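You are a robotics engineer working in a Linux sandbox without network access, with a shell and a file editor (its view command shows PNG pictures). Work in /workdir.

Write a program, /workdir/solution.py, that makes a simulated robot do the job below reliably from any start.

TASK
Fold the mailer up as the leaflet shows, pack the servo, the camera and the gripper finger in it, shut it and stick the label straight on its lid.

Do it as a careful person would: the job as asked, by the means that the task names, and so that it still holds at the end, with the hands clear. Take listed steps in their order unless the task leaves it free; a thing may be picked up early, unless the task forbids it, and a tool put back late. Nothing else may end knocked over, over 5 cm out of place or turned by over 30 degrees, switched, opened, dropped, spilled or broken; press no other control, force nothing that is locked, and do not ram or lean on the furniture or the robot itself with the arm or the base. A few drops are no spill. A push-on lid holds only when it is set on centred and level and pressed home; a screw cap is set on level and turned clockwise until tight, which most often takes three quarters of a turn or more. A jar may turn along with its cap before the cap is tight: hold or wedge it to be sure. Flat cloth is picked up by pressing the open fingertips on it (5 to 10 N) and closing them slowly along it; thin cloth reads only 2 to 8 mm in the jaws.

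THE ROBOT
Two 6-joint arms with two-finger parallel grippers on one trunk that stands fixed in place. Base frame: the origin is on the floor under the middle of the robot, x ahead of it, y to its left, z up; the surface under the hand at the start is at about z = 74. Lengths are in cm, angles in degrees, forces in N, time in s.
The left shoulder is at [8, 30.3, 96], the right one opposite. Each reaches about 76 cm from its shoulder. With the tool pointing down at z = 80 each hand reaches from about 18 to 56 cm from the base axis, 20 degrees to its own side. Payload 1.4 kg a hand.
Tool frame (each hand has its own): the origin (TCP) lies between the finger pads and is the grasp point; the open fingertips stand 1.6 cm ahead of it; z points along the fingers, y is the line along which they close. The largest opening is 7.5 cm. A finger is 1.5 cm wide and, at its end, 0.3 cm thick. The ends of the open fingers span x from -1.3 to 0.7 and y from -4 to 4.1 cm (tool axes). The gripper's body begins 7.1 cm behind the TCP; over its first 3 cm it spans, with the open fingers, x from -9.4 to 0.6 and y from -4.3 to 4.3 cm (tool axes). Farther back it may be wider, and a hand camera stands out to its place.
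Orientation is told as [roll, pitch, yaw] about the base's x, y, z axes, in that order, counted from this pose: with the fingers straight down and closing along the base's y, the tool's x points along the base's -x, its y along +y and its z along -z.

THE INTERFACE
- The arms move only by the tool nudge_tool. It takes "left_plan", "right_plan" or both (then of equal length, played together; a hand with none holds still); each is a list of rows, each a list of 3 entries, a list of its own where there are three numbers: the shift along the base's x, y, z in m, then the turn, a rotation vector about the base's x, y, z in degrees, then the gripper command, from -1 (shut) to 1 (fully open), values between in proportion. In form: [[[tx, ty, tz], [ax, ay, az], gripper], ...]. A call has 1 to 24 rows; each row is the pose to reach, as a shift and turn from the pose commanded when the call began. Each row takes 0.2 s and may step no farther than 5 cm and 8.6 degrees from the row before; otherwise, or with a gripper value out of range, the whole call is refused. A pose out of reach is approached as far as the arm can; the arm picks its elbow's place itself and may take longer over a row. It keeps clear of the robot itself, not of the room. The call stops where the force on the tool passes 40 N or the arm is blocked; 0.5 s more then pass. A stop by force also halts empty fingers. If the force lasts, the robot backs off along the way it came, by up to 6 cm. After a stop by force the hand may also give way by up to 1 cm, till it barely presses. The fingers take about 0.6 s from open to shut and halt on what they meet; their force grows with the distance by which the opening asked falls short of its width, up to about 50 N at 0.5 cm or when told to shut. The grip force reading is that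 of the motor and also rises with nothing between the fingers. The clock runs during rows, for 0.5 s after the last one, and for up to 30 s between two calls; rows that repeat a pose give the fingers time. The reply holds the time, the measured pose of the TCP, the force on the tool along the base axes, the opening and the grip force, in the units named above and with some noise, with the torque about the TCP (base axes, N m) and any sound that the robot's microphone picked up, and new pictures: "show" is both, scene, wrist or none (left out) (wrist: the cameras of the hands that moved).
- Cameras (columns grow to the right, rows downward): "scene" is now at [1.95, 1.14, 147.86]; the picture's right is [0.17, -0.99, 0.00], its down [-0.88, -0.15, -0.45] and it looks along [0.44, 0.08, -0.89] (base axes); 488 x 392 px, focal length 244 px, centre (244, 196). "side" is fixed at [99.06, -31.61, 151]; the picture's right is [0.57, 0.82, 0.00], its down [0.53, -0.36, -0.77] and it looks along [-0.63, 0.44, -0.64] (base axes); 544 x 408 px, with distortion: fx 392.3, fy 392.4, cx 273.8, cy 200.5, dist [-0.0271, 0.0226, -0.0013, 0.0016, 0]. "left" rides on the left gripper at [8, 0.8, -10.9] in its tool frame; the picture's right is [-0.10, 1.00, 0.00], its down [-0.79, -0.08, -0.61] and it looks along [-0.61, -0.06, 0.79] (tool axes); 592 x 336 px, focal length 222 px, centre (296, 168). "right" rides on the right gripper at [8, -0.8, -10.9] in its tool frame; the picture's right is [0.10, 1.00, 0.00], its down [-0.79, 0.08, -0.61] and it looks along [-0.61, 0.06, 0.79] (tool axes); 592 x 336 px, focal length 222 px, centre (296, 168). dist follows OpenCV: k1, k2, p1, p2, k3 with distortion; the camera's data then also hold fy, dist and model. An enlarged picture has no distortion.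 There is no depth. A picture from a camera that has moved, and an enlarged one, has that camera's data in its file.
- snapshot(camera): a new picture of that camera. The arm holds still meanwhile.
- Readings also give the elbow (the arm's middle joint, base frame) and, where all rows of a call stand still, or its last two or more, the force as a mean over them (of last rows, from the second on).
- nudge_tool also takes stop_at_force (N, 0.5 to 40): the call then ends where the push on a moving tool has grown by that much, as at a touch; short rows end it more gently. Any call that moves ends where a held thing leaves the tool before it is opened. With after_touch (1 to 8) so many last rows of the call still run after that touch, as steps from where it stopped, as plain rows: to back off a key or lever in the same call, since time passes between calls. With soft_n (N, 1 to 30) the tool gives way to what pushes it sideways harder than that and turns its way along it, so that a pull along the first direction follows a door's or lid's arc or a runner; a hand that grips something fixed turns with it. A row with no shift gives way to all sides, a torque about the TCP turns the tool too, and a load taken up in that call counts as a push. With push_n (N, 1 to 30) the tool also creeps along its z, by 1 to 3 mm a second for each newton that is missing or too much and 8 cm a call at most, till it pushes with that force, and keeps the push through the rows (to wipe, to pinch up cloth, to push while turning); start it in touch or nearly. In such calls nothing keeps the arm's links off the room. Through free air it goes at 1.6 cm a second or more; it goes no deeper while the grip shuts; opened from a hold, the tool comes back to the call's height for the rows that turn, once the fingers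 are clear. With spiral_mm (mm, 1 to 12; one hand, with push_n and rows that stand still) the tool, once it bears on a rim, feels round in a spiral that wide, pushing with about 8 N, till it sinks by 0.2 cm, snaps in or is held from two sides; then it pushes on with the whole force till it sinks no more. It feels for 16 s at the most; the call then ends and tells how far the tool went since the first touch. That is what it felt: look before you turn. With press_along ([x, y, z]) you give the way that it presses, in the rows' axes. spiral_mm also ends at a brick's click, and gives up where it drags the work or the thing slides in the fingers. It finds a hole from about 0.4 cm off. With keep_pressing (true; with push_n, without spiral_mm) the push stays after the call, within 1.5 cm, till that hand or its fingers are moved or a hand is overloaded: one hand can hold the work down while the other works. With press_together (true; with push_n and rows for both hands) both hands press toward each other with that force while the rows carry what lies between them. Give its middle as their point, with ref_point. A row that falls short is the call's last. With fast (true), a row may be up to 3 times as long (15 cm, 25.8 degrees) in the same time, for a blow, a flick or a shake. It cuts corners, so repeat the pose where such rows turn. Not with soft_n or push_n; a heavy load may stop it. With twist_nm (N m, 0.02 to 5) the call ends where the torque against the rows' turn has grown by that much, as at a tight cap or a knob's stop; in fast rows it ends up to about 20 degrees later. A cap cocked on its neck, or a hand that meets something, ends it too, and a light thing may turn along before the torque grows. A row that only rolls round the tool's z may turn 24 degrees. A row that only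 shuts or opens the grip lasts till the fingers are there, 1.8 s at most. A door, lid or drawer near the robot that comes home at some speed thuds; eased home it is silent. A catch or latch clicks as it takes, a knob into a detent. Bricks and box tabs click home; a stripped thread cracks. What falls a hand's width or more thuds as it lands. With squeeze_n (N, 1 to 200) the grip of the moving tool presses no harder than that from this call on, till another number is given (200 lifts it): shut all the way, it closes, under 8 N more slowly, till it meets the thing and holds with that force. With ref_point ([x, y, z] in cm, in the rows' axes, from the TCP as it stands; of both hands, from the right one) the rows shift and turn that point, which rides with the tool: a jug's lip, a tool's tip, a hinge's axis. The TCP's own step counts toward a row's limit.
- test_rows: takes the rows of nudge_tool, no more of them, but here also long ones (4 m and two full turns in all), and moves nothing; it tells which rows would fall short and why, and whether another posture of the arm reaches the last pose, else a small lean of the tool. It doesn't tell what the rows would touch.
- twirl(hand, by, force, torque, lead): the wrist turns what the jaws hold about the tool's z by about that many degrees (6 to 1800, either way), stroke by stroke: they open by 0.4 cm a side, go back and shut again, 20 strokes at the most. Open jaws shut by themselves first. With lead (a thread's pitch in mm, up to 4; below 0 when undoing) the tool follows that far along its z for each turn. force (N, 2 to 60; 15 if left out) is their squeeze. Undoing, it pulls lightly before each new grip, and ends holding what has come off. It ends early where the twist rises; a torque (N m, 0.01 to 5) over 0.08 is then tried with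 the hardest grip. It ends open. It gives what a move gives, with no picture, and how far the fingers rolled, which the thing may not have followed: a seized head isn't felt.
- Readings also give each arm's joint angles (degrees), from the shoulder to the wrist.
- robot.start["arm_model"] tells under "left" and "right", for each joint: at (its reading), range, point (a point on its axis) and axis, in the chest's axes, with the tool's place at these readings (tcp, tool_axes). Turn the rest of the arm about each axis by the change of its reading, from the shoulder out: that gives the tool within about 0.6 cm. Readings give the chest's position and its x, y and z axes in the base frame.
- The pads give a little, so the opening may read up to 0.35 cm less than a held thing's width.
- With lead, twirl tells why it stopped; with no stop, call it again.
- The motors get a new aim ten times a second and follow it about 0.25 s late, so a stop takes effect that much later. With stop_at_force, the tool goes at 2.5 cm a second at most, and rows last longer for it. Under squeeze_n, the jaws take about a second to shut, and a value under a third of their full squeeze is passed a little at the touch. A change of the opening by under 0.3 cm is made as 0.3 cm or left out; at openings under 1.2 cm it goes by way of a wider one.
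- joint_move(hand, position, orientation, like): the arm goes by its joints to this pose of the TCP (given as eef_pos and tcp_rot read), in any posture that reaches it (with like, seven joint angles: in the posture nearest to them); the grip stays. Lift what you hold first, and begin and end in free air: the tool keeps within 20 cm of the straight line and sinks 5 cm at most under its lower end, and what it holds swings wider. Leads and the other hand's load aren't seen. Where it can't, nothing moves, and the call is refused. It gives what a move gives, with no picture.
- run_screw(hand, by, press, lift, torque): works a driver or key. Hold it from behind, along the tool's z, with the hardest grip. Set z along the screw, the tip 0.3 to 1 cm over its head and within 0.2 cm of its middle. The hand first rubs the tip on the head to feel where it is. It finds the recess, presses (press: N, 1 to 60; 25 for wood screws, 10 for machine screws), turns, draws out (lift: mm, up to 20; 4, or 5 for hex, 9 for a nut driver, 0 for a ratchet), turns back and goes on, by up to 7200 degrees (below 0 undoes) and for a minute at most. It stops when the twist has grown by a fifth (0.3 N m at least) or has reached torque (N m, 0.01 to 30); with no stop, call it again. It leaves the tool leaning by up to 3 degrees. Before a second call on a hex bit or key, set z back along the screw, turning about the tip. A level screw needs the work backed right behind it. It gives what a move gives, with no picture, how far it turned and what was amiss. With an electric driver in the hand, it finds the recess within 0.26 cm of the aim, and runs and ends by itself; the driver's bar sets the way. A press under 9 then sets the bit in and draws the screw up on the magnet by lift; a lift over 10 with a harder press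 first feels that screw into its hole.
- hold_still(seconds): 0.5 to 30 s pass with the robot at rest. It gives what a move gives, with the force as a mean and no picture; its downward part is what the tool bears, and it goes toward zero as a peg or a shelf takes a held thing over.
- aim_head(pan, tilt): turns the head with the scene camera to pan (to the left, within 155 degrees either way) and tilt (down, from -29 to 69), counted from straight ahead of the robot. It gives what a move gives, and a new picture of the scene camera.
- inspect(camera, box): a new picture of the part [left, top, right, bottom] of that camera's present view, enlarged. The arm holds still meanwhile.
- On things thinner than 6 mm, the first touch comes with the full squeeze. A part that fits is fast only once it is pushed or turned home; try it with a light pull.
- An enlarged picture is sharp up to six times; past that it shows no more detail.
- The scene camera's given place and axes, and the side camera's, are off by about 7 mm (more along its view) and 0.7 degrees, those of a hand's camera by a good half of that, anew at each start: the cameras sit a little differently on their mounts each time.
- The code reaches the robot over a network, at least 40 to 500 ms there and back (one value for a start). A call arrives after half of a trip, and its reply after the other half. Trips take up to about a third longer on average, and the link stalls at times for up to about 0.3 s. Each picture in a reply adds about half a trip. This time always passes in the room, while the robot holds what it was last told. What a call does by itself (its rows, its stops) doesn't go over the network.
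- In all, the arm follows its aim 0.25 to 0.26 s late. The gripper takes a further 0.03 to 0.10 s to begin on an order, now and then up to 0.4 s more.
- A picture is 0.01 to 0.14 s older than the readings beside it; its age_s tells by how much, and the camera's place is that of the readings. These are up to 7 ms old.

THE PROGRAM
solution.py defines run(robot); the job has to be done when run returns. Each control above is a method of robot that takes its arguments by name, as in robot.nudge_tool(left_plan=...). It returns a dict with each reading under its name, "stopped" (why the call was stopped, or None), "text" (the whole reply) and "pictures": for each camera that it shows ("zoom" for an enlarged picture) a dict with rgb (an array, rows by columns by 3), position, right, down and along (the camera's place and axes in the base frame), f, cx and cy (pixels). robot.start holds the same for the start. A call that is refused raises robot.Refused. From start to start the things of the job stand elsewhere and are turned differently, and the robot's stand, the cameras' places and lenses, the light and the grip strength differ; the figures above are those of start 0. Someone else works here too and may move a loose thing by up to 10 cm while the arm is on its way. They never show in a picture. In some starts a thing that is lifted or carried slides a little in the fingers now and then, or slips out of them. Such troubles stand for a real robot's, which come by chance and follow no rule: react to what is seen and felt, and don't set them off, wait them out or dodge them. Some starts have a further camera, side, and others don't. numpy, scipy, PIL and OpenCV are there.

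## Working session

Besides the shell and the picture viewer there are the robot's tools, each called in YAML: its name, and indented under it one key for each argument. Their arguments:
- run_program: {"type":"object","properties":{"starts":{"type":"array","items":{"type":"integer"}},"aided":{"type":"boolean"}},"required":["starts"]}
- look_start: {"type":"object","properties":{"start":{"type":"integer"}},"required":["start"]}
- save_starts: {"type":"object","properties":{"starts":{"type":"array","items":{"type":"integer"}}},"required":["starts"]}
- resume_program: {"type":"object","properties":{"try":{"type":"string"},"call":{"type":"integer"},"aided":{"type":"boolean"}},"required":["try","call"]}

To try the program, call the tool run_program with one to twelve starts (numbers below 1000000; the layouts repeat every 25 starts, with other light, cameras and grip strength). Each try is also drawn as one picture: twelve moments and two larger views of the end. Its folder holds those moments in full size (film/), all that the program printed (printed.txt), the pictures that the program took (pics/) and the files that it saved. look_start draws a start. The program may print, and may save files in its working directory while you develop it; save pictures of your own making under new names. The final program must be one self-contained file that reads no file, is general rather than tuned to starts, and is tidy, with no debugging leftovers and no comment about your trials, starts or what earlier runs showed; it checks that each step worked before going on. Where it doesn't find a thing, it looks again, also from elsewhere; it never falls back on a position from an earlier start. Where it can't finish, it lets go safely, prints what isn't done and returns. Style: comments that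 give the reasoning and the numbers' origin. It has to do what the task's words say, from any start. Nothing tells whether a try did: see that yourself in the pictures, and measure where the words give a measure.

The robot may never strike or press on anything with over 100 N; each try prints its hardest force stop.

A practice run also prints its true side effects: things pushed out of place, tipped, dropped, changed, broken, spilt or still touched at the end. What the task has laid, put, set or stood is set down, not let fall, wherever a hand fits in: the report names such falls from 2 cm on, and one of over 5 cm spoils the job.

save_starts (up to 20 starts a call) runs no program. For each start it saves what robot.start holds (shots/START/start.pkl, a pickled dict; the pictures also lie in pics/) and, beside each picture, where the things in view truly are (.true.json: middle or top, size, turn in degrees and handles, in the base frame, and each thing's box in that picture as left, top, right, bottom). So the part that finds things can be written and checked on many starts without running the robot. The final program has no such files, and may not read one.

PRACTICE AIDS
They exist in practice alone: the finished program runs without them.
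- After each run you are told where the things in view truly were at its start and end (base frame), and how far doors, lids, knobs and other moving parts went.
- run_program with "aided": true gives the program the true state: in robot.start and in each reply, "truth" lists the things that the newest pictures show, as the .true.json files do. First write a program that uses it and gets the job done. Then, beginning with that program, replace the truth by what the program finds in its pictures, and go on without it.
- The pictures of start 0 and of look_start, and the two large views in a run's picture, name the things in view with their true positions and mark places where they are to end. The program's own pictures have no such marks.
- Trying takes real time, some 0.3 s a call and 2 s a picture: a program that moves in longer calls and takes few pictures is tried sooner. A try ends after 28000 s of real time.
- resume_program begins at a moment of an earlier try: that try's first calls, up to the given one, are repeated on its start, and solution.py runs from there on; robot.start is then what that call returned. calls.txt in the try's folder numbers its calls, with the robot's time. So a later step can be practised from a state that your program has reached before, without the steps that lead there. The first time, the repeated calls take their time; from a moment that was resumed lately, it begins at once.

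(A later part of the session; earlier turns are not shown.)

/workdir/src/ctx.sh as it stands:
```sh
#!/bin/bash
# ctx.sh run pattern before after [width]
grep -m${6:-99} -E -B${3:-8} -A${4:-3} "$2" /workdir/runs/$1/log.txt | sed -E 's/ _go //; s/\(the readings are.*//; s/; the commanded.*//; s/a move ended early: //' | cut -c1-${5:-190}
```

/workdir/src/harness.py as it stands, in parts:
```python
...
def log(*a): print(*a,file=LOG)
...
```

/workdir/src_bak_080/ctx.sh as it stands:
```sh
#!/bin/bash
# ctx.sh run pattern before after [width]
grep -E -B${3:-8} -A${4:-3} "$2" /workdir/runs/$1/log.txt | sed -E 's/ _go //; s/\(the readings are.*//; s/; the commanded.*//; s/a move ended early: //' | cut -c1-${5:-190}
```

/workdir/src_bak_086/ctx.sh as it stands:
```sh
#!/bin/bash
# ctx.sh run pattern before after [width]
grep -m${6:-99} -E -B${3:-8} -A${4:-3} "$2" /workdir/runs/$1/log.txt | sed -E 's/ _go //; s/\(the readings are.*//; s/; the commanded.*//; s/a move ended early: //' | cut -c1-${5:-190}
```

```bash
cd /workdir/src; ./ctx.sh 088_start158 "FAILED" 48 2 170 1
```

```text
228   l[-19.9,-3.0,14.1] e[0.1,0,0.1] F[0,0,-1] g3.50  F=88 
=== 10,0 folding the left side call 228 t 503 18:59:31
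=== 10,1 folding the left side call 228 t 503 18:59:31
229   l[-24.3,-1.7,10] e[0,-0.2,0] F[1,0,1] g5.00  
230 LOOK [ 38.9  -3.6 -90.4] err [ 0.4 -0.  -0.4] n 164 moved {'Lo': -1}
231   l[-24.3,-1.7,9.9] e[0.1,-0.3,-0.1] F[0,0,0] g5.00  
232 LOOK [ 38.9  -3.6 -90.4] err [ 0.4 -0.  -0.4] n 167  {'Lo': -1}
233   l[-18.9,-1.8,2.6] e[-0.1,-0.3,-0.2] F[-1,-1,1] g5.00  
234   l[-18.7,-1.6,3.2] e[0.1,-0.1,0] F[0,1,-1] g0.21  Lo=3 Li=52 Lt=6 
235   l[-10.6,-1.4,10.7] e[0.4,0.1,0] F[-2,2,0] g0.21  Lo=81 Li=19 Lt=-1 
236   l[-9.6,-1.4,10.7] e[0.7,0.1,0] F[-3,1,0] g0.21  Lo=86 
237   l[-14.6,-1.3,9.4] e[0.5,0.2,-0.1] F[3,1,-2] g0.21  Lo=55 Li=29 
238   l[-14.8,-1.4,9.6] e[0.4,0.1,0.1] F[1,1,-1] g3.00  Lo=48 
239   l[-15.5,-1.6,14.5] e[0,-0.1,0] F[-1,1,-1] g3.00  
=== 10,2 folding the left side call 239 t 521 19:00:42
240   l[-20.8,2.7,7.3] e[-0.1,-0.1,-0.3] F[-1,1,1] g2.51  Lo=42 
241   l[-12.6,3.2,8.6] e[0.7,0.4,1.1] F[-1,0,-2] g6.19  Lo=78 Li=40 Lt=2 
242   l[-10.9,2.6,7.8] e[0.7,-0.2,0.3] F[-1,-1,2] g6.50  Lo=88 Li=45 
243   l[-8.1,2.6,7.9] e[1.1,-0.2,0.6] F[-1,0,2] g6.10  Li=57 Lt=8 
244   l[-7.7,2.8,6.9] e[0.3,0,0.4] F[-3,-1,3] g6.12  Li=67 
245   l[-7.5,3.0,5.9] e[0.1,0.2,0.2] F[-4,-1,3] g5.62  Li=84 Lt=12 
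246   l[-7.5,3.0,4.9] e[0.2,0.2,0.2] F[-3,0,2] g4.98  Li=106 
247   l[-7.8,3.0,4.0] e[0.2,0.2,0.2] F[-4,0,3] g3.99  Li=125 Lt=10 
248   l[-8.3,2.9,3.3] e[0.3,0.1,0.1] F[-3,1,4] g2.72  Lfe=90 Li=139 Lt=13 
249   l[-8.7,2.9,3.1] e[0.4,0.1,0.3] F[-3,-1,7] g1.82  Li=130 Lt=35 
=== 10,3 folding the left side call 249 t 538 19:01:44
253   l[-9.1,-3.5,7.8] e[0.4,-0.3,0.5] F[-2,-4,16] g1.69  MAI(39.1,-3.8,0.1,-92) Li=122 Lt=47 
254   l[-9.5,-3.6,7.7] e[0,-0.4,0.4] F[2,-2,22] g0.86  Li=119 Lt=61 
255   l[-9.8,-3.9,7.1] e[-0.3,-0.7,-0.1] F[1,-4,28] g1.25  Li=106 Lt=70 Lbe=90 
256   l[-9.4,-3.4,7.5] e[0.1,-0.2,0.2] F[-3,-4,22] g1.03  Li=110 
257   l[-9.6,-3.7,7.0] e[-0.1,-0.5,-0.2] F[-2,-3,28] g1.65  Li=94 Lt=76 
258   l[-9.3,-3.2,7.5] e[0.2,0,0.2] F[0,-3,18] g1.44  Li=101 Lt=72 
259   l[-9.6,-3.5,7.0] e[-0.1,-0.3,-0.2] F[-3,-2,26] g1.44  
260   l[-9.3,-3.0,7.6] e[0.2,0.2,0.3] F[-2,-1,18] g1.31  Li=104 
261   l[-9.6,-3.3,7.0] e[-0.1,-0.1,-0.2] F[-3,-1,25] g1.31  
262   l[-9.4,-2.8,7.5] e[0.1,0.4,0.2] F[-1,1,17] g1.06  Li=109 
263   l[-9.5,-3.1,7.0] e[0,0.1,-0.2] F[-1,-1,26] g1.77  Li=90 Lt=79 
264   l[-9.2,-2.7,7.5] e[0.3,0.5,0.2] F[-2,1,16] g1.50  Li=99 Lt=73 
265   l[-9.5,-3.0,7.0] e[0,0.2,-0.2] F[-2,-1,25] g1.50  
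266   l[-9.2,-2.7,7.5] e[0.3,0.5,0.2] F[-1,2,14] g1.39  Li=103 
267   l[-9.6,-2.9,7.0] e[-0.1,0.3,-0.2] F[-3,0,23] g1.37  
268   l[-9.2,-2.5,7.5] e[0.3,0.7,0.2] F[-1,-1,17] g1.22  Li=107 Lt=69 
269   l[-9.4,-2.8,7.1] e[0.1,0.4,-0.1] F[0,0,25] g1.75  Li=90 Lt=79 
270   l[-9.1,-2.5,7.5] e[0.4,0.7,0.2] F[-2,3,16] g1.50  Li=100 Lt=72 
273   l[-9.1,5.6,3.6] e[0,0,0] F[1,0,0] g1.25  Li=107 stopped in row 7 (left hand): the arm was blocked
274   l[-9.4,-2.5,7.5] e[0.1,0.7,0.2] F[0,3,14] g0.87  
275   l[-9.6,-2.8,7.0] e[-0.1,0.4,-0.2] F[0,1,26] g1.29  
276   l[-8.9,-2.8,7.9] e[0.6,0.4,0.4] F[1,1,0] g2.49  Li=100 Lt=62 
FAILED Failed("the left wall's tabs did not click home")
277   l[-8.6,4.7,3.3] e[0.1,0.1,0] F[0,-1,-1] g3.70  Li=96 Lt=57 
278   r[10.1,-1.1,3.2] e[0,0,0] F[1,-1,0] g2.05  
```

```bash
cd /workdir/src; ./ctx.sh 088_start165 "FAILED" 46 2 170 1; echo; ./ctx.sh 088_start172 "FAILED" 22 8 170 1
```

```text
179   l[-9.8,1.8,3.8] e[-0.4,-0.4,-0.3] F[0,2,4] g0.20  F=76 B=88 
180   l[-9.9,1.6,3.7] e[-0.5,-0.6,-0.4] F[-1,-2,13] g0.20  
=== 9,1 folding the right side call 180 t 376 18:55:07
181   r[24.3,-1.6,10] e[-0.1,-0.1,0] F[0,2,0] g5.00  
182 LOOK [ 38.9  -2.  -91. ] err [ 0.2  0.1 -0. ] n 149  {'Ro': -1}
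183   r[19.0,-1.6,2.6] e[0.1,-0.1,-0.2] F[1,0,1] g5.00  
184   r[18.7,-1.5,3.2] e[-0.1,0,0.1] F[-1,-1,-1] g0.20  Ri=50 Rt=7 Ro=5 
185   r[10.7,-1.5,10.3] e[-0.3,0,-0.3] F[3,0,-1] g0.20  Ri=18 Rt=-1 Ro=82 
186   r[9.7,-1.5,10.5] e[-0.6,0,-0.2] F[3,-1,-3] g0.20  Ro=88 
187   r[14.6,-1.5,9.4] e[-0.6,0,-0.2] F[-3,3,-3] g0.20  Ri=27 Ro=57 
188   r[14.8,-1.6,9.3] e[-0.3,-0.1,-0.2] F[-1,1,0] g3.00  Ro=50 
189   r[15.4,-1.6,14.5] e[-0.2,-0.1,0] F[-1,0,-1] g3.00  Ri=30 
=== 9,2 folding the right side call 189 t 391 18:56:04
190   r[20.7,2.7,7.5] e[-0.1,-0.1,-0.1] F[0,0,2] g2.50  Ro=42 
191   r[12.7,3.3,8.4] e[-0.6,0.5,0.9] F[1,0,-1] g6.20  Ri=38 Rt=3 Ro=81 
192   r[11.0,2.9,8.0] e[-0.6,0.1,0.5] F[2,0,2] g6.20  Ri=42 Ro=90 
193   r[8.3,2.8,7.9] e[-0.9,0,0.6] F[1,0,1] g6.10  Ri=58 Rt=10 
194   r[7.9,3.1,7.0] e[0,0.3,0.4] F[5,-1,5] g6.40  Ri=68 
195   r[7.8,3.1,5.9] e[0.2,0.3,0.2] F[3,1,2] g5.62  Ri=90 
196   r[7.8,3.0,5.0] e[0.1,0.2,0.3] F[4,0,2] g4.97  Ri=108 
197   r[8.0,3.0,4.4] e[-0.1,0.2,0.6] F[5,-3,7] g4.03  MAI(38.7,-1.8,0.1,-92) Ri=120 Rt=12 
198   r[8.0,3.4,4.1] e[-0.6,0.6,0.9] F[4,-4,10] g3.15  Ri=116 Rt=28 Rfe=90 
199   r[8.4,3.4,3.9] e[-0.7,0.6,1.1] F[4,-4,10] g2.30  Ri=120 Rt=36 
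=== 9,3 folding the right side call 199 t 407 18:56:40
200   r[9.0,-3.1,8.4] e[-0.5,0.1,1.1] F[3,-9,19] g2.08  MAI(39.4,-1.6,0.1,-90) Ri=116 Rt=44 
201   r[9.0,-3.1,7.8] e[-0.5,0.1,0.5] F[0,-3,16] g2.35  Ri=112 Rt=47 
202   r[9.3,-3.4,7.3] e[-0.2,-0.2,0.1] F[1,-3,27] g2.00  Rt=52 
203   r[9.3,-2.8,7.7] e[-0.2,0.4,0.4] F[2,0,18] g0.97  Ri=118 Rt=61 
204   r[9.5,-3.2,7.2] e[0,0,0] F[-2,1,23] g1.25  Ri=106 Rt=69 
205   r[9.3,-2.7,7.6] e[-0.2,0.5,0.3] F[2,1,15] g1.05  Ri=110 
206   r[9.3,-3.0,7.2] e[-0.2,0.2,0] F[2,-1,25] g1.45  Ri=100 Rt=72 
207   r[9.2,-2.6,7.7] e[-0.3,0.6,0.4] F[2,2,16] g1.15  Ri=108 Rt=69 
208   r[9.4,-2.9,7.2] e[-0.1,0.3,0] F[1,0,25] g1.30  Ri=105 
209   r[9.2,-2.6,7.7] e[-0.3,0.6,0.4] F[1,3,14] g1.05  Ri=109 
210   r[9.3,-2.8,7.2] e[-0.2,0.4,0] F[2,-1,25] g1.50  Ri=99 Rt=73 
211   r[9.2,-2.5,7.7] e[-0.3,0.7,0.4] F[1,2,15] g1.10  Ri=108 Rt=69 
212   r[9.3,-2.7,7.3] e[-0.2,0.5,0.1] F[1,1,25] g1.52  Ri=97 Rt=74 
213   r[9.2,-2.5,7.7] e[-0.3,0.7,0.4] F[1,5,12] g1.25  Ri=106 Rt=69 
214   r[9.2,-2.7,7.3] e[-0.3,0.5,0.1] F[0,2,24] g1.65  Ri=94 Rt=76 
215   r[9.1,-2.4,7.7] e[-0.4,0.8,0.4] F[1,2,13] g1.32  Ri=104 Rt=70 
216   r[9.4,-2.7,7.3] e[-0.1,0.5,0.1] F[1,0,22] g1.30  
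217   r[9.2,-2.4,7.7] e[-0.3,0.8,0.4] F[1,3,13] g1.10  Ri=108 
218   r[9.2,-2.7,7.3] e[-0.3,0.5,0.1] F[2,3,24] g1.62  Ri=94 Rt=76 
219   r[9.2,-2.4,7.7] e[-0.3,0.8,0.4] F[1,4,14] g1.27  Ri=105 Rt=70 
220   r[9.4,-2.7,7.4] e[-0.1,0.5,0.2] F[3,1,21] g1.15  
221   r[8.8,-2.4,8.2] e[-0.7,0.8,0.7] F[0,2,-2] g2.45  Ri=94 Rt=66 Rbe=90 
FAILED Failed("the right wall's tabs did not click home")
222   l[-10.4,3.3,2.4] e[-0.1,0,-0.1] F[0,0,0] g1.40  Rt=63 B=81 
223   r[8.6,5.2,3.9] e[-0.1,0,0.1] F[0,-1,-1] g3.67  Rt=57 

116   l[-24.9,-0.2,4.9] e[0.1,-0.2,-0.1] F[0,0,-1] g2.01 r[4.3,-0.5,0.3] e[0.3,-0.5,0] F[2,0,11] g00  Li=40 Lt=1 
117   l[-24.9,0,9.9] e[0.1,0,-0.1] F[0,-1,0] g2.01 r[3.9,-0.2,9.8] e[-0.1,-0.2,-0.2] F[-1,1,-1] g00  
118   l[-3.9,-0.1,1.4] e[0.1,-0.1,-0.1] F[0,0,0] g00 r[25.5,0,1.4] e[0.1,0,-0.1] F[0,-1,1] g2.01  
119   l[-4.1,-0.4,0.3] e[-0.1,-0.4,0] F[-1,0,11] g00  
120   l[-4.0,-0.5,0.3] e[0,-0.5,0] F[-3,-1,11] g00 r[16.7,0.3,4.7] e[-0.7,0.3,0.2] F[2,-1,1] g1.98  Ro=8 Rt=12 Ri=106 
121   l[-4.0,-0.5,0.3] e[0,-0.5,0] F[-1,-2,11] g00 r[25.0,-0.2,4.9] e[0,-0.2,-0.1] F[-1,2,0] g2.01  Ro=0 Rt=1 Ri=53 
122   l[-3.8,0,10.1] e[0.2,0,0.1] F[0,-1,-1] g00 r[25.0,0,9.9] e[0,0,-0.1] F[1,0,0] g2.01  
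123 LOOK [ 40.9   9.6 -89.2] err [-0.3 -0.2 -0.2] n 223  {'Li': 42, 'Ri': 54}
=== 4,0 raising the front wall call 123 t 218 18:47:13
124   l[-2.6,2.9,10.2] e[0.2,-0.1,0.2] F[-1,-3,0] g00 r[2.3,-13.0,12.1] e[0.1,0,0.1] F[3,-2,0] g2.01  
125 LOOK [ 40.8   9.6 -89.2] err [-0.4 -0.2 -0.2] n 143  {'F': 0}
126   l[-2.6,2.9,1.7] e[0.1,-0.1,0.2] F[0,0,1] g00 r[2.1,-14.2,1.4] e[-0.1,0,0.2] F[1,-1,0] g2.01  
127   l[-3.0,2.6,0.1] e[-0.3,-0.4,-0.2] F[-1,0,22] g00 r[2.3,-14.3,0.2] e[0.1,-0.1,0.2] F[0,-1,4] g2.01  
128   l[-3.0,2.0,0] e[-0.3,-1.0,-0.3] F[-2,11,22] g00 r[2.4,-11.7,0.4] e[0.2,1.1,0.4] F[2,-13,2] g2.11  
129   l[-3.0,2.0,0] e[-0.3,-1.0,-0.2] F[-1,8,21] g00 r[2.3,-11.5,2.4] e[0.1,0.8,-0.4] F[1,-10,-2] g2.08  F=16 
130   l[-3.0,2.7,0.1] e[-0.2,-0.3,-0.1] F[-2,0,23] g00 r[2.4,-14.1,1.6] e[0.2,0.1,-0.4] F[-2,2,-1] g2.01  F=0 
131   l[-3.0,2.7,0.1] e[-0.2,-0.3,-0.1] F[-1,0,22] g00 r[2.2,-13.5,0.2] e[0,0.2,0.2] F[0,0,4] g00  
132   l[-3.0,2.4,0.1] e[-0.3,-0.6,-0.2] F[0,2,21] g00 r[1.5,-7.8,5.0] e[-0.7,2.6,1.2] F[0,-2,0] g00  
133   l[-3.0,2.4,0.1] e[-0.3,-0.6,-0.2] F[-1,2,22] g00 r[5.8,0,2.0] e[1.3,1.7,-1.5] F[0,-1,0] g00  
134   l[-3.0,2.6,0.1] e[-0.2,-0.4,-0.1] F[-1,-2,21] g00 r[2.4,-9.0,5.1] e[0,-0.1,0.1] F[2,-2,0] g00  
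135   l[-2.5,2.8,10] e[0.2,-0.2,0] F[-2,-1,0] g00 r[9.0,-10,11.8] e[0,0,-0.2] F[-1,1,0] g00  
136 LOOK [ 40.9   9.5 -89.1] err [-0.3 -0.3 -0.1] n 167  {'F': 2}
FAILED Failed('the front stands at only 2 degrees')
137   l[-2.5,2.8,10.2] e[0.1,0,0.1] F[0,0,-1] g1.19  
138   r[9.0,-10,11.7] e[0.1,0,0] F[0,0,-1] g1.19  
139   l[-5.3,2.9,14.4] e[-0.2,0.1,0] F[0,0,0] g1.19  
140   l[-5.3,2.8,20.2] e[-0.2,-0.1,-0.2] F[0,-2,-1] g1.19  
141   r[10.5,-10.4,16.4] e[-0.1,0,-0.1] F[0,0,-2] g1.19  
142   r[10.7,-10.3,22.4] e[0.1,0.1,-0.1] F[0,0,0] g1.19  
143   l[-28.7,-15.4,25.9] e[0,0,-0.1] F[-1,2,1] g00 r[47.4,-16.6,25.8] e[0.2,0.1,-0.2] F[-1,0,0] g00  
=== 4,0 raising the front wall call 143 t 258 18:48:40
```

```bash
cd /workdir; for d in runs/088_*; do echo "## $d"; awk '/^=== (9|10),3/{p=1; print; next} /^===/{p=0} p' $d/log.txt | grep -vE "^[0-9]+ LOOK" | sed -E 's/^[0-9]+ +//; s/[lr]\[[^]]*\] e\[[^]]*\] F\[[^],]*,[^],]*,([^]]*)\]/F\1/; s/MAI\([^)]*\)//; s/folding the//; s/call.*//' | tr -s ' ' | tr '\n' '|' | cut -c1-1000; echo; done 2>/dev/null | head -40
```

```text
## runs/088_start152
=== 9,3 right side |F21 g2.81 Rt=31 |F21 g3.24 Ri=111 |F23 g3.19 Rt=34 |F13 g3.05 |F23 g2.89 Rt=40 |F15 g2.32 Rt=44 Ri=115 |F24 g1.97 Rt=51 |F15 g1.05 Rt=57 Ri=121 |F24 g1.27 Rt=63 Ri=112 |F17 g0.89 Rt=66 |F24 g1.30 Rt=70 Ri=105 |F12 g1.00 Ri=110 |F24 g1.30 Ri=105 |F13 g1.00 Ri=110 |F23 g1.43 Ri=100 |F12 g1.22 Ri=107 |F22 g1.19 |F12 g0.95 |F24 g1.24 |F15 g0.89 Rt=74 |F23 g1.27 Rt=83 Ri=97 heard: click, click|F-1 g2.46 Rt=86 Ri=93 |=== 10,3 left side |F17 g1.67 Li=125 Lt=44 Lfe=90 |F16 g0.95 Li=90 Lt=91 heard: click, click|F25 g1.24 |F18 g0.89 |F26 g1.30 |F-2 g2.51 |

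## runs/088_start155
=== 9,3 right side |F18 g2.05 Rt=44 Rbe=90 |F16 g2.50 Ri=112 Ro=89 |F25 g2.24 Rt=49 |F15 g1.57 Rt=56 |F24 g1.22 Ri=115 Rt=61 |F16 g0.86 |F23 g1.28 Ri=108 Rt=68 |F18 g0.96 |F24 g1.25 |F16 g0.90 Ri=105 Rt=76 |F23 g1.18 Ri=96 Rt=85 heard: click, click|F12 g0.96 Ri=91 Rt=89 |F24 g1.25 |F0 g2.46 B=84 |=== 10,3 left side |F18 g1.66 Lt=43 |F14 g0.93 Li=90 Lt=90 Lbe=90 heard: click, click|F29 g1.25 |F18 g0.90 |F27 g1.22 |F-1 g2.50 |

## runs/088_start158
=== 9,3 right side |F17 g1.88 Rt=49 |F15 g1.65 Rt=55 Ri=114 |F24 g1.25 Rt=63 |F16 g0.87 Rt=69 Ri=111 |F25 g1.27 |F14 g0.89 Rt=78 Ri=102 |F23 g1.20 Rt=90 Ri=91 heard: click, click|F12 g0.97 |F23 g1.25 |F-1 g2.45 |=== 10,3 left side |F16 g1.69 Li=122 Lt=47 |F22 g0.86 Li=119 Lt=61 |F28 g1.25 Li=106 Lt=70 Lbe=90 |F22 g1.03 Li=110 |F28 g1.65 Li=94 Lt=76 |F18 g1.44 Li=101 Lt=72 |F26 g1.44 |F18 g1.31 Li=104 |F25 g1.31 |F17 g1.06 Li=109 |F26 g1.77 Li=90 Lt=79 |F16 g1.50 Li=99 Lt=73 |F25 g1.50 |F14 g1.39 Li=103 |F23 g1.37 |F17 g1.22 Li=107 Lt=69 |F25 g1.75 Li=90 Lt=79 |F16 g1.50 Li=100 Lt=72 |F0 g1.25 Li=107 stopped in row 7 (left hand): the arm was blocked; the commanded pose is now the measured onestopped (left hand): the held thing left the tool; the commanded pose is now the measured one|F14 g0.87 |F26 g1.29 |F0 g2.49 Li=100 Lt=62 |FAILED Failed("the left wall's tabs did not click home")|F-1 g3.70 Li=96 Lt=57 |F0 g2.05 |F-2 g3.70 Li=90 Lt=50 |F-1 g3.69 Li=74 Lt=43 |F0 g2.05 |F-1 g2.05 Lo=52

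## runs/088_start160
=== 9,3 right side |F20 g2.15 Ri=117 Rt=42 |F17 g2.65 Lbe=88 Ri=113 |F26 g2.39 Rt=46 |F17 g1.86 Rt=52 |F26 g1.46 Ri=116 Rt=56 |F17 g0.95 Ri=119 Rt=60 |F25 g1.20 Ri=109 Rt=68 |F16 g0.98 |F26 g1.29 Ri=106 |F14 g1.08 Ri=109 |F25 g1.54 Ri=97 Rt=75 |F13 g1.29 Ri=104 Rt=71 |F24 g1.25 |F15 g1.10 Ri=108 |F25 g1.27 |F13 g1.01 |F26 g1.38 Ri=103 |F16 g1.10 Ri=108 |F26 g1.25 |F16 g1.06 |F25 g1.36 |F1 g2.48 Ri=99 Rt=61 |FAILED Failed("the right wall's tabs did not click home")|F1 g1.41 Lfe=89 B=81 |F-1 g3.69 Ri=95 Rt=55 |F-1 g1.41 |F-1 g1.41 |F-1 g3.69 Ri=81 Rt=44 Ro=88 B=76 Rfe=89 |F-1 g3.69 Ri=64 Rt=36 Ro=52 Rbe=86 |F-1 g00 r[44.6,-14.4,25.7] e[0.1,-0.2,-0.3] F[-1,-1,-1] g00 |=== 9,3 right side |F21 g2.23 Rt=43 |F18 g2.65 Ri=111 Rt=46 |F26 g2.41 Rt=50 |F17 g1.73 Rt=56 |F25 g1.38 Ri=114 Rt=60 |F17 g1.02 Ri=116 Rt=64 |F26 g1.35 Ri=104 Rt=71 |F16 g1.16 Ri=109 |F26 g1.11 |F17 g0.93 |F26 g1.24 |F17 g1.04 Ri=103 Rt=77 |F23 g1.33 Ri=97 Rt=83 heard: click, click|F16 g0.96 Ri=90 Rt=90 |F26 g1.27 |F-1 g2.4

## runs/088_start161

## runs/088_start163
=== 9,3 right side |F18 g1.92 Lfe=92 Rt=47 Ri=117 |F19 g1.95 Rt=52 Ri=113 |F28 g1.51 Rt=57 |F17 g0.93 Rt=63 Ri=117 |F25 g1.24 Rt=70 Ri=106 |F14 g0.96 Rt=79 Ri=101 |F24 g1.24 Rt=88 Ri=92 heard: click, click|F17 g0.92 |F23 g1.20 Ri=90 |F-1 g2.50 |=== 10,3 left side |F21 g1.60 Li=125 Lt=45 |F20 g0.94 Lfe=90 Li=90 Lt=91 heard: click, click|F29 g1.24 |F20 g0.89 |F28 g1.30 |F-1 g2.50 |

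## runs/088_start164
=== 9,3 right side |F19 g2.19 Rt=41 |F17 g2.62 Ri=112 |F24 g2.56 Rt=44 |F14 g2.06 Rt=48 |F26 g1.66 Rt=54 |F13 g0.92 Ri=120 Rt=60 |F22 g1.24 Ri=109 Rt=66 |F15 g0.89 Rt=69 |F23 g1.30 Ri=105 |F19 g0.97 Ri=109 |F25 g1.27 |F14 g0.92 Ri=102 Rt=78 |F23 g1.20 Ri=95 Rt=85 heard: click, click|F11 g0.96 Ri=90 Rt=90 |F24 g1.26 |F-1 g2.46 |=== 10,3 left side |F19 g1.63 Li=126 Lt=44 |F19 g0.85 Li=118 Lt=62 |F28 g1.26 Li=106 Lt=70 Lfe=90 |F15 g0.96 Li=89 Lt=91 heard: click, click|F26 g1.26 |F16 g0.90 |F26 g1.30 |F-2 g2.50 |

## runs/088_start165
=== 9,3 right side |F19 g2.08 Ri=116 Rt=44 |F16 g2.35 Ri=112 Rt=47 |F27 g2.00 Rt=52 |F18 g0.97 Ri=118 Rt=61 |F23 g1.25 Ri=106 Rt=69 |F15 g1.05 Ri=110 |F25 g1.45 Ri=100 Rt=72 |F16 g1.15 Ri=108 Rt=69 |F25 g1.30 Ri=105 |F14 g1.05 Ri=109 |F25 g1.50 Ri=99 Rt=73 |F15 g1.10 Ri=108 Rt=69 |F25 g1.52 Ri=97 Rt=74 |F12 g1.25 Ri=106 Rt=69 |F24 g1.65 Ri=94 Rt=76 |F13 g1.32 Ri=104 Rt=70 |F22 g1.30 |F13 g1.10 Ri=108 |F24 g1.62 Ri=94 Rt=76 |F14 g1.27 Ri=105 Rt=70 |F21 g1.15 |F-2 g2.45 Ri=94 Rt=66 Rbe=90 |FAILED Failed("the right wall's tabs did not click home")|F0 g1.40 Rt=63 B=81 |F-1 g3.67 Rt=57 |F-1 g1.40 |F0 g1.40 |F-1 g3.70 Ri=81 Rt=47 B=77 |F-2 g3.67 Ri=63 Rt=38 Ro=52 Rbe=86 |F-1 g0.20 r[36.3,-13.3,25.8] e[0.1,-0.1,-0.2] F[-1,-1,-2] g00 CAM(42.3,33.1,0.9,163) GRI(50.1,26.4,0.9,-13) F=70 B=50 Lfe=87 |

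## runs/088_start166

## runs/088_start167

## runs/088_start171
=== 9,3 right side |F23 g2.16 Ri=120 Rt=37 |F20 g2.81 Ri=112 |F23 g2.86 Rt=41 |F18 g2.43 Rt=45 |F25 g2.08 Rt=50 |F13 g1.11 Ri=122 Rt=55 |F23 g1.11 Ri=115 Rt=63 |F12 g0.92 Rt=67 |F24 g1.27 Ri=107 Rt=70 |F16 g0.92 Rt=74 |F23 g1.22 Ri=98 Rt=82 heard: click, click|F12 g1.00 Ri=90 Rt=91 |F23 g1.27 |F-2 g2.48 |=== 10,3 left side |F19 g1.73 Lt=65 Li=105 |F22 g0.89 Lt=89 Li=92 heard: click, click|F30 g1.22 |F23 g0.89 |F29 g1.30 |F0 g2.51 Li=89 |

## runs/088_start172
```

```bash
cd /workdir; sed -n 1,110p src/p2.py
```

```text
# ---------------------------------------------------------------- the mailer's shape

CARD = 0.28    # its thickness


def box(u0, u1, v0, v1):
    return [(u0, v0), (u1, v0), (u1, v1), (u0, v1)]


def cut_panels():
    """name: (parent, a point on the crease, the crease's axis, outline), measured on the blank."""
    def mirrored(half):
        return half + [(-u, v) for u, v in half[::-1]]

    panels = {
        'floor': (None, None, None, box(-9.83, 9.83, -6.15, 6.15)),
        'front': ('floor', (0, -6.15), (-1, 0),
                  mirrored([(9.49, -6.15), (9.49, -12.97), (1.1, -12.97), (0.78, -12.2), (0.1, -11.87)])),
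        'back': ('floor', (0, 6.15), (1, 0), box(-9.49, 9.49, 6.15, 12.95)),
        'lid': ('back', (0, 12.95), (1, 0), box(-8.72, 8.72, 12.95, 24.89)),
        'flap': ('lid', (0, 24.89), (1, 0),
                 mirrored([(8.22, 24.89), (8.22, 28.8), (7.92, 29.93), (7.1, 30.75), (6, 31.05)]))}
    ear = [(9.49, 6.45), (14.9, 6.45), (15.28, 6.85), (15.28, 11.17), (12.75, 12.52), (9.49, 12.78)]
    wing = [(8.72, 13.2), (10, 13.45), (11.3, 14.15), (12.4, 15.05), (13.6, 16.6), (14.6, 18.2),
            (14.6, 22.15), (8.72, 24.2)]
    inner = [(17.31, 5.9), (24, 5.55), (24, 4.4), (24.25, 4.2), (24.25, 2.2), (24, 2)]
    for hand, s in SIDE.items():
        for name, parent, crease, outline in (
                ('front ear', 'front', 9.49, [(u, -v) for u, v in ear]),
                ('back ear', 'back', 9.49, ear),
                ('wing', 'lid', 8.72, wing),
                ('wall', 'floor', 9.83, box(9.83, 16.64, -6.28, 6.28)),
                ('rim', f'{hand} wall', 16.64, box(16.64, 17.31, -5.9, 5.9)),
                ('inner', f'{hand} rim', 17.31, inner + [(u, -v) for u, v in inner[::-1]])):
            panels[f'{hand} {name}'] = parent, (s * crease, 0), (0, -s), [(s * u, v) for u, v in outline]
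    return panels


PANELS = cut_panels()
OUTLINES = [np.array(panel[3], float) for panel in PANELS.values()]


def folded(M, folds):
    """The frames of all panels, for a floor at M and creases bent by `folds`."""
    frames = {}
    for name, (parent, point, axis, _) in PANELS.items():
        frames[name] = M if parent is None else frames[parent]
        if folds.get(name):
            frames[name] = frames[name] @ about(vec(*point, CARD / 2), vec(*axis, 0), folds[name])
    return np.array(list(frames.values()))


def along_edges(outlines, spacing=0.6):
    """Points along the outlines' longer edges: the outline's number, the point, the edge's way."""
    found = []
    for i, outline in enumerate(outlines):
        for a, b in zip(outline, np.roll(outline, -1, 0)):
            length = norm(b - a)
            if length > 0.9:
                found += [(i, *(a + s * unit(b - a)), 0, *unit(b - a), 0)
                          for s in np.linspace(0.3, length - 0.3, int(length / spacing))]
    found = np.array(found)
    return found[:, 0].astype(int), found[:, 1:4], found[:, 4:]


EDGE_PANEL, EDGE_POINT, EDGE_WAY = along_edges(OUTLINES)


def carried(frames, panel, points):
    return np.einsum('nij,nj->ni', frames[panel, :3, :3], points) + frames[panel, :3, 3]


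def raised(outline, z):
    return np.c_[outline, np.full(len(outline), z)]


def paint(image, corners, value=1):
    """Fills a polygon whose corners are given in pixels from the picture's corner."""
    cv2.fillPoly(image, [np.round(np.clip(corners - 0.5, -4000, 4000) * 16).astype(np.int32)], value, shift=4)


# ---------------------------------------------------------------- pictures

class View:
    """A picture, with colours evened out by the green table top, and its camera's pose."""

    def __init__(self, picture):
        self.given = pose(picture['position'], np.c_[picture['right'], picture['down'], picture['along']])
        self.T, self.f, self.centre = self.given, picture['f'], vec(picture['cx'], picture['cy'])
        rgb = cv2.GaussianBlur(picture['rgb'].astype(np.float32), (0, 0), 0.7) + 4
        red, blue = rgb[..., 0] / rgb[..., 1], rgb[..., 2] / rgb[..., 1]
        top = (red < 0.92) & (red > 0.72) & (blue < 0.97) & (blue > 0.76) & (rgb[..., 1] > 50)
        # In neutral light the top has 0.83 of its green in red and 0.86 in blue; card 1.2 and 0.75.
        known = top.mean() > 0.02
        self.red = red * (0.83 / np.median(red[top]) if known else 1)
        self.blue = blue * (0.86 / np.median(blue[top]) if known else 1)
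        self.light = rgb[..., 1] / (np.median(rgb[..., 1][top]) if known else 130)

    def project(self, points, T=None):
        seen = apply(inv(self.T if T is None else T), points)
        return seen[..., :2] / np.maximum(seen[..., 2:], 1) * self.f + self.centre

    def on_level(self, pixels, z):
        """Where the rays through these pixels meet the level z."""
        rays = np.insert((pixels - self.centre) / self.f, 2, 1, axis=-1) @ self.T[:3, :3].T
        return self.T[:3, 3] + rays * (z - self.T[2, 3]) / np.minimum(rays[..., 2:], -0.05)

    def sample(self, image, pixels, order=1):
        return map_coordinates(image, [pixels[..., 1] - 0.5, pixels[..., 0] - 0.5], order=order, cval=np.nan)
```

```bash
cd /workdir; awk '/^=== 7,0/{p=1} p' runs/088_start161/log.txt | sed -n 1,14p | cut -c1-200; echo; awk '/^=== 7,0/{p=1} p' runs/088_start163/log.txt | sed -n 4,12p | cut -c1-200;  echo; awk '/^=== 8,0/{p=1} p' runs/088_start158/log.txt | sed -n 4,12p | cut -c1-200; echo; grep -B14 -A3 "right hand is held up" runs/088_start172/log.txt | head -20 | cut -c1-170;  echo; grep -B12 -A1 "hand is held up" runs/088_start160/log.txt | head -14 | cut -c1-170
```

```text
=== 7,0 folding the left back ear call 184 t 358 18:52:47
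185 LOOK [ 39.   -3.9 -92.3] err [-0.1  0.2 -0.3] n 176  
186   l[-15.9,-2.0,14.0] e[0.1,0,0] F[-1,-2,0] g1.99 r[16.0,-2.1,14.0] e[0,-0.1,0] F[1,-2,0] g2.02  
187   l[-17.5,9.2,11.1] e[0,0.2,0.1] F[-1,-2,0] g1.99 r[9.1,4.9,12.1] e[0.1,-0.1,0.1] F[0,2,0] g00  
188 LOOK [ 39.   -3.9 -92.2] err [-0.1  0.2 -0.2] n 255  {'Lbe': 0}
189   l[-16.7,9.0,1.3] e[0.1,0,0.1] F[0,-1,1] g1.99 r[2.7,4.8,1.5] e[0.2,-0.2,0] F[1,-1,1] g00  
190   l[-16.8,8.6,0.1] e[0,-0.4,0.1] F[-1,1,6] g1.99 r[3.1,4.8,0.2] e[0.6,-0.2,-0.1] F[1,0,20] g00  
191   l[-14.5,8.9,0.3] e[0.5,-0.1,0.2] F[-10,-1,2] g2.08 r[2.8,4.6,0.3] e[0.3,-0.4,0] F[9,-1,20] g00  
192   l[-11.2,8.8,4.2] e[2.0,-0.2,-0.2] F[1,1,0] g1.99 r[3.0,4.7,0.2] e[0.5,-0.3,0] F[4,1,21] g00  
193   l[-17.0,8.8,3.2] e[0,-0.2,-0.2] F[1,3,0] g1.99 r[3.0,4.7,0.2] e[0.5,-0.3,-0.1] F[1,0,21] g00  
194   l[-16.5,9.0,0.4] e[0,0,0.1] F[1,1,0] g00 r[2.9,4.8,0.3] e[0.4,-0.2,0] F[2,-1,11] g00  
195   l[-10.7,9.1,3.8] e[1.1,0.1,0.1] F[0,0,0] g00 r[2.8,4.8,0.3] e[0.3,-0.2,0] F[2,0,11] g00  
196   l[-5.5,8.6,0.6] e[-0.2,-0.4,-0.7] F[-1,-2,0] g00 r[2.9,4.8,0.3] e[0.4,-0.2,0] F[1,0,12] g00  
197   l[-10.8,8.9,4.2] e[0,-0.1,-0.2] F[0,3,-1] g00 r[2.9,4.8,0.3] e[0.4,-0.2,0] F[2,-1,11] g00  

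171   l[-17.5,9.0,11.2] e[0,0,0.1] F[-1,-5,-1] g1.99 r[9.0,5.3,11.9] e[0,0.3,-0.1] F[2,-4,0] g00  
172 LOOK [ 39.2   0.5 -92.5] err [-0.1 -0.1 -0.5] n 258  {'Lbe': 0}
173   l[-16.8,9.0,1.4] e[0,0,0.1] F[0,-1,0] g1.99 r[2.3,5.3,1.5] e[-0.2,0.3,0] F[0,0,1] g00  
174   l[-17.0,8.6,0.2] e[-0.2,-0.4,0.1] F[-2,-1,5] g1.99 r[2.6,4.8,0] e[0.1,-0.2,-0.2] F[0,1,21] g00  
175   l[-14.9,8.8,0.2] e[0.1,-0.2,0.2] F[-10,-3,4] g2.08 r[2.3,4.8,0.2] e[-0.2,-0.2,-0.1] F[7,0,20] g00  
176   l[-13.8,8.9,4.1] e[-0.6,-0.1,-0.3] F[-4,0,0] g2.02 r[2.5,4.8,0.1] e[0,-0.2,-0.2] F[3,1,20] g00  Lbe=42 
177   l[-17.0,8.9,3.2] e[0,-0.1,-0.2] F[1,2,0] g1.99 r[2.7,4.8,0.1] e[0.2,-0.2,-0.2] F[2,0,19] g00  Lbe=17 
178   l[-16.5,9.0,0.4] e[0,0,0.1] F[0,0,1] g00 r[2.6,4.9,0.3] e[0.1,-0.1,0] F[2,1,11] g00  
179   l[-12.2,9.0,4.0] e[-0.4,0,0.3] F[-3,0,1] g00 r[2.5,4.9,0.3] e[0,-0.1,0] F[2,-1,11] g00  Lbe=67 

164   l[-8.9,4.9,12.1] e[0.1,-0.1,0.1] F[-2,-4,1] g00 r[17.7,9.0,11.1] e[0.2,0,0.1] F[-1,-3,-1] g1.99  
165 LOOK [ 38.8  -4.1 -92.2] err [ 0.3 -0.1 -0.2] n 265  {'Rbe': 0}
166   l[-2.3,4.8,1.6] e[0.2,-0.2,0.1] F[0,0,0] g00 r[16.9,8.9,1.3] e[0.1,-0.1,0.1] F[0,0,1] g1.99  
167   l[-3.0,4.3,0.3] e[-0.5,-0.7,0] F[0,-1,22] g00 r[17.0,8.7,0.1] e[0.2,-0.3,0.1] F[1,0,4] g1.99  
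168   l[-2.6,4.1,0.4] e[-0.1,-0.9,0.1] F[-8,-1,23] g00 r[14.7,8.9,0.2] e[-0.3,-0.1,0.2] F[10,-1,3] g2.07  
169   l[-2.8,4.2,0.3] e[-0.3,-0.8,0] F[-3,1,22] g00 r[11.7,9.0,4.2] e[-1.5,0,-0.1] F[0,0,0] g1.99  Rbe=11 
170   l[-2.9,4.2,0.3] e[-0.4,-0.8,0] F[-2,-1,22] g00 r[17.2,8.6,3.1] e[0.2,-0.4,-0.2] F[0,-2,1] g1.99  
171   l[-2.7,4.3,0.4] e[-0.2,-0.7,0.1] F[-1,-2,13] g00 r[16.7,8.9,0.2] e[0.2,-0.1,0] F[0,1,0] g00  
172   l[-2.7,4.3,0.4] e[-0.2,-0.7,0.1] F[-3,-2,11] g00 r[12.5,8.9,4.2] e[0.7,-0.1,0.6] F[4,-1,2] g00  Rbe=60 

238   r[14.8,-1.2,9.3] e[-0.3,0.3,-0.3] F[-4,3,-2] g0.20  Ro=53 Ri=33 
239   r[15.0,-1.4,9.2] e[-0.2,0.1,-0.3] F[-1,0,-1] g3.00  Ro=42 Ri=40 
240   r[15.4,-1.5,14.5] e[-0.2,0,0] F[-1,-1,0] g3.00  
=== 9,2 folding the right side call 240 t 438 18:56:54
241   r[20.6,3.0,7.5] e[-0.2,0.2,-0.1] F[-1,0,1] g2.51  
242   r[12.2,3.4,8.8] e[-1.1,0.6,1.3] F[1,0,0] g6.20  Ro=67 Rt=3 Ri=66 
243   r[10.7,3.0,8.3] e[-0.9,0.2,0.8] F[1,-2,2] g6.20  Ri=76 
244   r[8.5,2.8,7.8] e[-0.7,0,0.5] F[2,-1,1] g6.20  Ro=83 
245   r[7.6,2.8,6.7] e[-0.3,0,0.2] F[2,0,2] g6.20  Rbe=100 Ro=92 Rfe=95 
246   r[7.5,2.8,5.7] e[-0.1,0,0] F[3,-1,4] g5.64  Rbe=106 Rt=8 Ri=92 
247   r[7.5,2.9,4.9] e[-0.2,0.1,0.2] F[4,-2,4] g4.98  Ri=106 Rfe=98 
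251   r[7.5,3.5,4.9] e[-0.6,0.7,1.1] F[3,0,5] g3.93  MAI(39.4,9.6,0.1,-89) Rbe=92 Ri=119 Rfe=91 
252   r[7.8,3.5,4.7] e[-0.8,0.7,1.6] F[5,-3,9] g3.20  Rt=20 
253   r[8.0,3.5,4.6] e[-1.1,0.7,1.8] F[5,-5,10] g2.81  Rt=26 
FAILED Failed('the right hand is held up')
254   l[-10.8,2.9,3.0] e[-0.4,-0.9,-1.0] F[0,0,-1] g1.42  MAI(39.7,10.1,0.1,-89) Rt=30 Ri=116 
255   r[7.4,4.1,5.0] e[-0.6,0.6,0.4] F[0,-1,2] g3.76  Rbe=89 B=76 Rt=25 Ri=110 
256   l[-10.3,-0.1,7.0] e[0,0.1,0.1] F[0,1,-1] g1.42  

174   r[14.8,-1.2,9.2] e[-0.3,0.3,-0.3] F[-1,1,-1] g0.21  Ri=30 Ro=54 
175   r[15.0,-1.4,9.1] e[-0.1,0.1,-0.4] F[0,1,-1] g3.01  Ro=47 
176   r[15.6,-1.5,14.4] e[0,0,-0.2] F[-1,1,0] g3.00  
=== 9,2 folding the right side call 176 t 340 18:54:57
177   r[21.2,2.9,7.1] e[0.5,0.1,-0.5] F[0,0,0] g2.50  Ro=41 
178   r[12.6,3.4,8.5] e[-0.7,0.6,1.0] F[1,-1,0] g6.20  Ri=41 Rt=3 Ro=79 
179   r[11.0,3.1,8.1] e[-0.6,0.3,0.6] F[2,-2,1] g6.50  Ri=46 Ro=86 
180   r[8.4,2.7,7.9] e[-0.8,-0.1,0.6] F[1,0,2] g6.10  Ri=56 Rt=8 Ro=91 Rbe=94 
181   r[7.7,2.8,7.0] e[-0.3,0,0.4] F[2,-1,3] g6.10  Ri=65 Rbe=112 Rfe=102 
182   r[7.6,3.0,5.9] e[0,0.2,0.2] F[2,-1,2] g5.62  Ri=82 Rt=13 Ro=94 Rbe=121 Rfe=105 
183   r[7.5,3.2,5.4] e[-0.2,0.4,0.7] F[6,-3,7] g4.90  Ri=96 Rbe=118 
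187   r[7.1,4.6,5.7] e[-0.9,1.8,1.9] F[4,1,3] g4.05  MAI(40.1,7.5,0.1,-86) Ri=105 Rt=10 Rbe=107 Rfe=99 
FAILED Failed('the right hand is held up')
188   l[-10.9,2.7,2.8] e[-0.5,-0.8,-0.7] F[-1,0,2] g1.41  MAI(39.3,8.2,0.1,-83) Rbe=95 B=72 
```

```bash
cd /workdir; cat > /tmp/st.py <<'E'
import re,sys,glob
# state of true angles at chosen markers
for d in sorted(glob.glob('runs/'+sys.argv[1]+'*')):
    st={}; out=[]; last=''
    for l in open(d+'/log.txt'):
        if l.startswith('==='):
            k=l.split()[1]
            if k in sys.argv[2].split():
                out.append(k+':'+' '.join(f'{n}={st.get(n,0)}' for n in sys.argv[3].split())+' '+last)
        for n,v in re.findall(r' (\w+)=(-?\d+)',l): st[n]=v
        m=re.search(r' l\[[^]]*\] (e\[[^]]*\] F\[[^]]*\])',l)
        if m: last=m.group(1)
    print(d[-3:],' | '.join(out))
E
python3 /tmp/st.py 088 "9,1 9,2 9,3" "F B Rbe Rfe Ri Ro"; sed -n '/^=== 9,0/,/^=== 9,1/p' runs/088_start160/log.txt | head -22 | cut -c1-170
```

```text
152 9,1:F=74 B=84 Rbe=91 Rfe=93 Ri=37 Ro=0 e[-0.2,-0.4,-0.4] F[0,-2,12] | 9,2:F=74 B=84 Rbe=91 Rfe=93 Ri=31 Ro=48 e[-0.2,-0.4,-0.4] F[0,-2,12] | 9,3:F=74 B=84 Rbe=91 Rfe=90 Ri=115 Ro=90 e[-0.2,-0.4,-0.4] F[0,-2,12]
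155 9,1:F=76 B=81 Rbe=90 Rfe=94 Ri=54 Ro=1 e[-0.2,0.2,0.5] F[0,-5,17] | 9,2:F=76 B=81 Rbe=90 Rfe=94 Ri=39 Ro=41 e[-0.2,0.2,0.5] F[0,-5,17] | 9,3:F=76 B=81 Rbe=92 Rfe=90 Ri=119 Ro=92 e[-0.2,0.2,0.5] F[0,-5,17]
158 9,1:F=76 B=89 Rbe=90 Rfe=93 Ri=52 Ro=1 e[-0.4,-0.4,-0.1] F[-1,-3,13] | 9,2:F=76 B=89 Rbe=90 Rfe=93 Ri=38 Ro=44 e[-0.4,-0.4,-0.1] F[-1,-3,13] | 9,3:F=76 B=89 Rbe=90 Rfe=90 Ri=117 Ro=90 e[-0.4,-0.4,-0.1] F[-1,-3,13]
160 9,1:F=76 B=80 Rbe=91 Rfe=92 Ri=35 Ro=0 e[0.2,0.3,0.4] F[0,-2,13] | 9,2:F=76 B=80 Rbe=91 Rfe=92 Ri=30 Ro=47 e[0.2,0.3,0.4] F[0,-2,13] | 9,1:F=76 B=90 Rbe=85 Rfe=92 Ri=59 Ro=52 e[-0.1,-0.7,-0.6] F[0,0,10] | 9,2:F=76 B=90 Rbe=85 Rfe=92 Ri=59 Ro=52 e[-0.1,-0.7,-0.6] F[0,0,10] | 9,3:F=76 B=90 Rbe=89 Rfe=92 Ri=120 Ro=90 e[-0.1,-0.7,-0.6] F[0,0,10] | 9,1:F=76 B=92 Rbe=86 Rfe=89 Ri=64 Ro=52 e[0,-0.5,-0.4] F[0,0,14] | 9,2:F=76 B=92 Rbe=86 Rfe=89 Ri=64 Ro=52 e[0,-0.5,-0.4] F[0,0,14] | 9,3:F=76 B=92 Rbe=88 Rfe=92 Ri=116 Ro=89 e[0,-0.5,-0.4] F[0,0,14]
161 
163 9,1:F=76 B=88 Rbe=92 Rfe=93 Ri=51 Ro=1 e[-0.3,-0.5,-0.5] F[-1,-2,13] | 9,2:F=76 B=88 Rbe=92 Rfe=93 Ri=39 Ro=44 e[-0.3,-0.5,-0.5] F[-1,-2,13] | 9,3:F=76 B=88 Rbe=92 Rfe=90 Ri=121 Ro=90 e[-0.3,-0.5,-0.5] F[-1,-2,13]
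164 9,1:F=75 B=86 Rbe=90 Rfe=92 Ri=51 Ro=1 e[-0.1,-0.4,0] F[1,-1,11] | 9,2:F=75 B=86 Rbe=90 Rfe=92 Ri=40 Ro=42 e[-0.1,-0.4,0] F[1,-1,11] | 9,3:F=75 B=86 Rbe=90 Rfe=92 Ri=118 Ro=90 e[-0.1,-0.4,0] F[1,-1,11]
165 9,1:F=76 B=88 Rbe=92 Rfe=93 Ri=32 Ro=0 e[-0.5,-0.6,-0.4] F[-1,-2,13] | 9,2:F=76 B=88 Rbe=92 Rfe=93 Ri=30 Ro=50 e[-0.5,-0.6,-0.4] F[-1,-2,13] | 9,3:F=76 B=88 Rbe=92 Rfe=90 Ri=120 Ro=90 e[-0.5,-0.6,-0.4] F[-1,-2,13]
166 
167 
171 9,1:F=75 B=88 Rbe=92 Rfe=93 Ri=41 Ro=0 e[-0.5,-0.3,-0.2] F[-1,-2,14] | 9,2:F=75 B=88 Rbe=92 Rfe=93 Ri=34 Ro=48 e[-0.5,-0.3,-0.2] F[-1,-2,14] | 9,3:F=75 B=88 Rbe=92 Rfe=90 Ri=117 Ro=90 e[-0.5,-0.3,-0.2] F[-1,-2,14]
172 9,1:F=75 B=81 Rbe=92 Rfe=92 Ri=53 Ro=0 e[-0.1,0.6,0.9] F[1,-4,17] | 9,2:F=75 B=81 Rbe=92 Rfe=92 Ri=40 Ro=42 e[-0.1,0.6,0.9] F[1,-4,17]
=== 9,0 folding the right side call 152 t 305 18:53:06
153   l[-19.1,-2.9,14.0] e[-0.1,0.1,0] F[0,1,0] g3.50 r[19.0,-3.0,14.0] e[0,0,0] F[0,2,1] g3.50  
154 LOOK [ 38.5   7.2 -90.1] err [-0.2 -0.2 -0.1] n 270  {'B': 0}
155   l[-19.1,-2.9,14.0] e[-0.1,0.1,0] F[1,1,1] g3.50 r[19.1,-3.1,13.9] e[0.1,-0.1,-0.1] F[1,1,1] g3.50  
156   r[9.6,8.5,8.6] e[0.2,-0.1,0] F[2,-2,0] g3.50  
157 LOOK [ 38.5   7.2 -90.1] err [-0.2 -0.2 -0.1] n 246  
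158   r[9.5,10.2,4.0] e[0.1,-0.1,0.1] F[2,-3,0] g3.50  
159   r[9.5,10.3,4.1] e[0,0,0.1] F[2,-2,0] g0.20  
160   r[9.8,6.3,5.2] e[0.3,-0.4,-0.6] F[-1,3,3] g0.20  MAI(37.2,7.2,0.1,-90) B=28 
161   l[-9.6,5.7,10.5] e[-0.1,-0.2,-0.2] F[-1,-3,-1] g3.50  
162   l[-9.6,6.5,5.8] e[-0.2,-0.1,0.1] F[0,-2,1] g3.50  
163   l[-9.6,6.5,5.8] e[-0.1,-0.2,0.1] F[0,-3,0] g0.21  
164   l[-9.5,6.5,5.8] e[-0.1,-0.2,0] F[0,0,5] g0.20 r[9.5,6.5,5.5] e[0,-0.2,-0.3] F[0,0,0] g3.00  
165   r[19.3,-2.9,14.0] e[0.3,0.1,0] F[-1,1,0] g3.50  
166   l[-9.3,2.8,4.8] e[0.1,0.6,0.7] F[0,-4,11] g0.20  MAI(39.1,7.0,0.1,-90) B=80 
167   l[-9.2,2.5,4.5] e[0.2,0.3,0.4] F[0,-2,13] g0.20  
=== 9,1 folding the right side call 167 t 327 18:54:09
=== 9,0 folding the right side call 194 t 364 18:56:12
195   l[-18.9,-2.9,14.0] e[0.1,0.1,0] F[-1,0,1] g3.50 r[18.8,-3.1,14.2] e[-0.2,-0.1,0.2] F[1,-1,0] g3.50  
196 LOOK [ 38.9   8.2 -83.7] err [-0.1 -0.1 -0.7] n 178 moved {'B': 39}
197   l[-31.3,-10.8,26.0] e[-0.2,-0.3,0] F[0,0,0] g00 r[44.0,-19.2,25.9] e[-0.4,-0.3,-0.1] F[0,-1,-1] g00  
198   l[-8.8,-8.5,11.5] e[-0.2,-0.1,-0.2] F[-1,0,1] g4.53  
```

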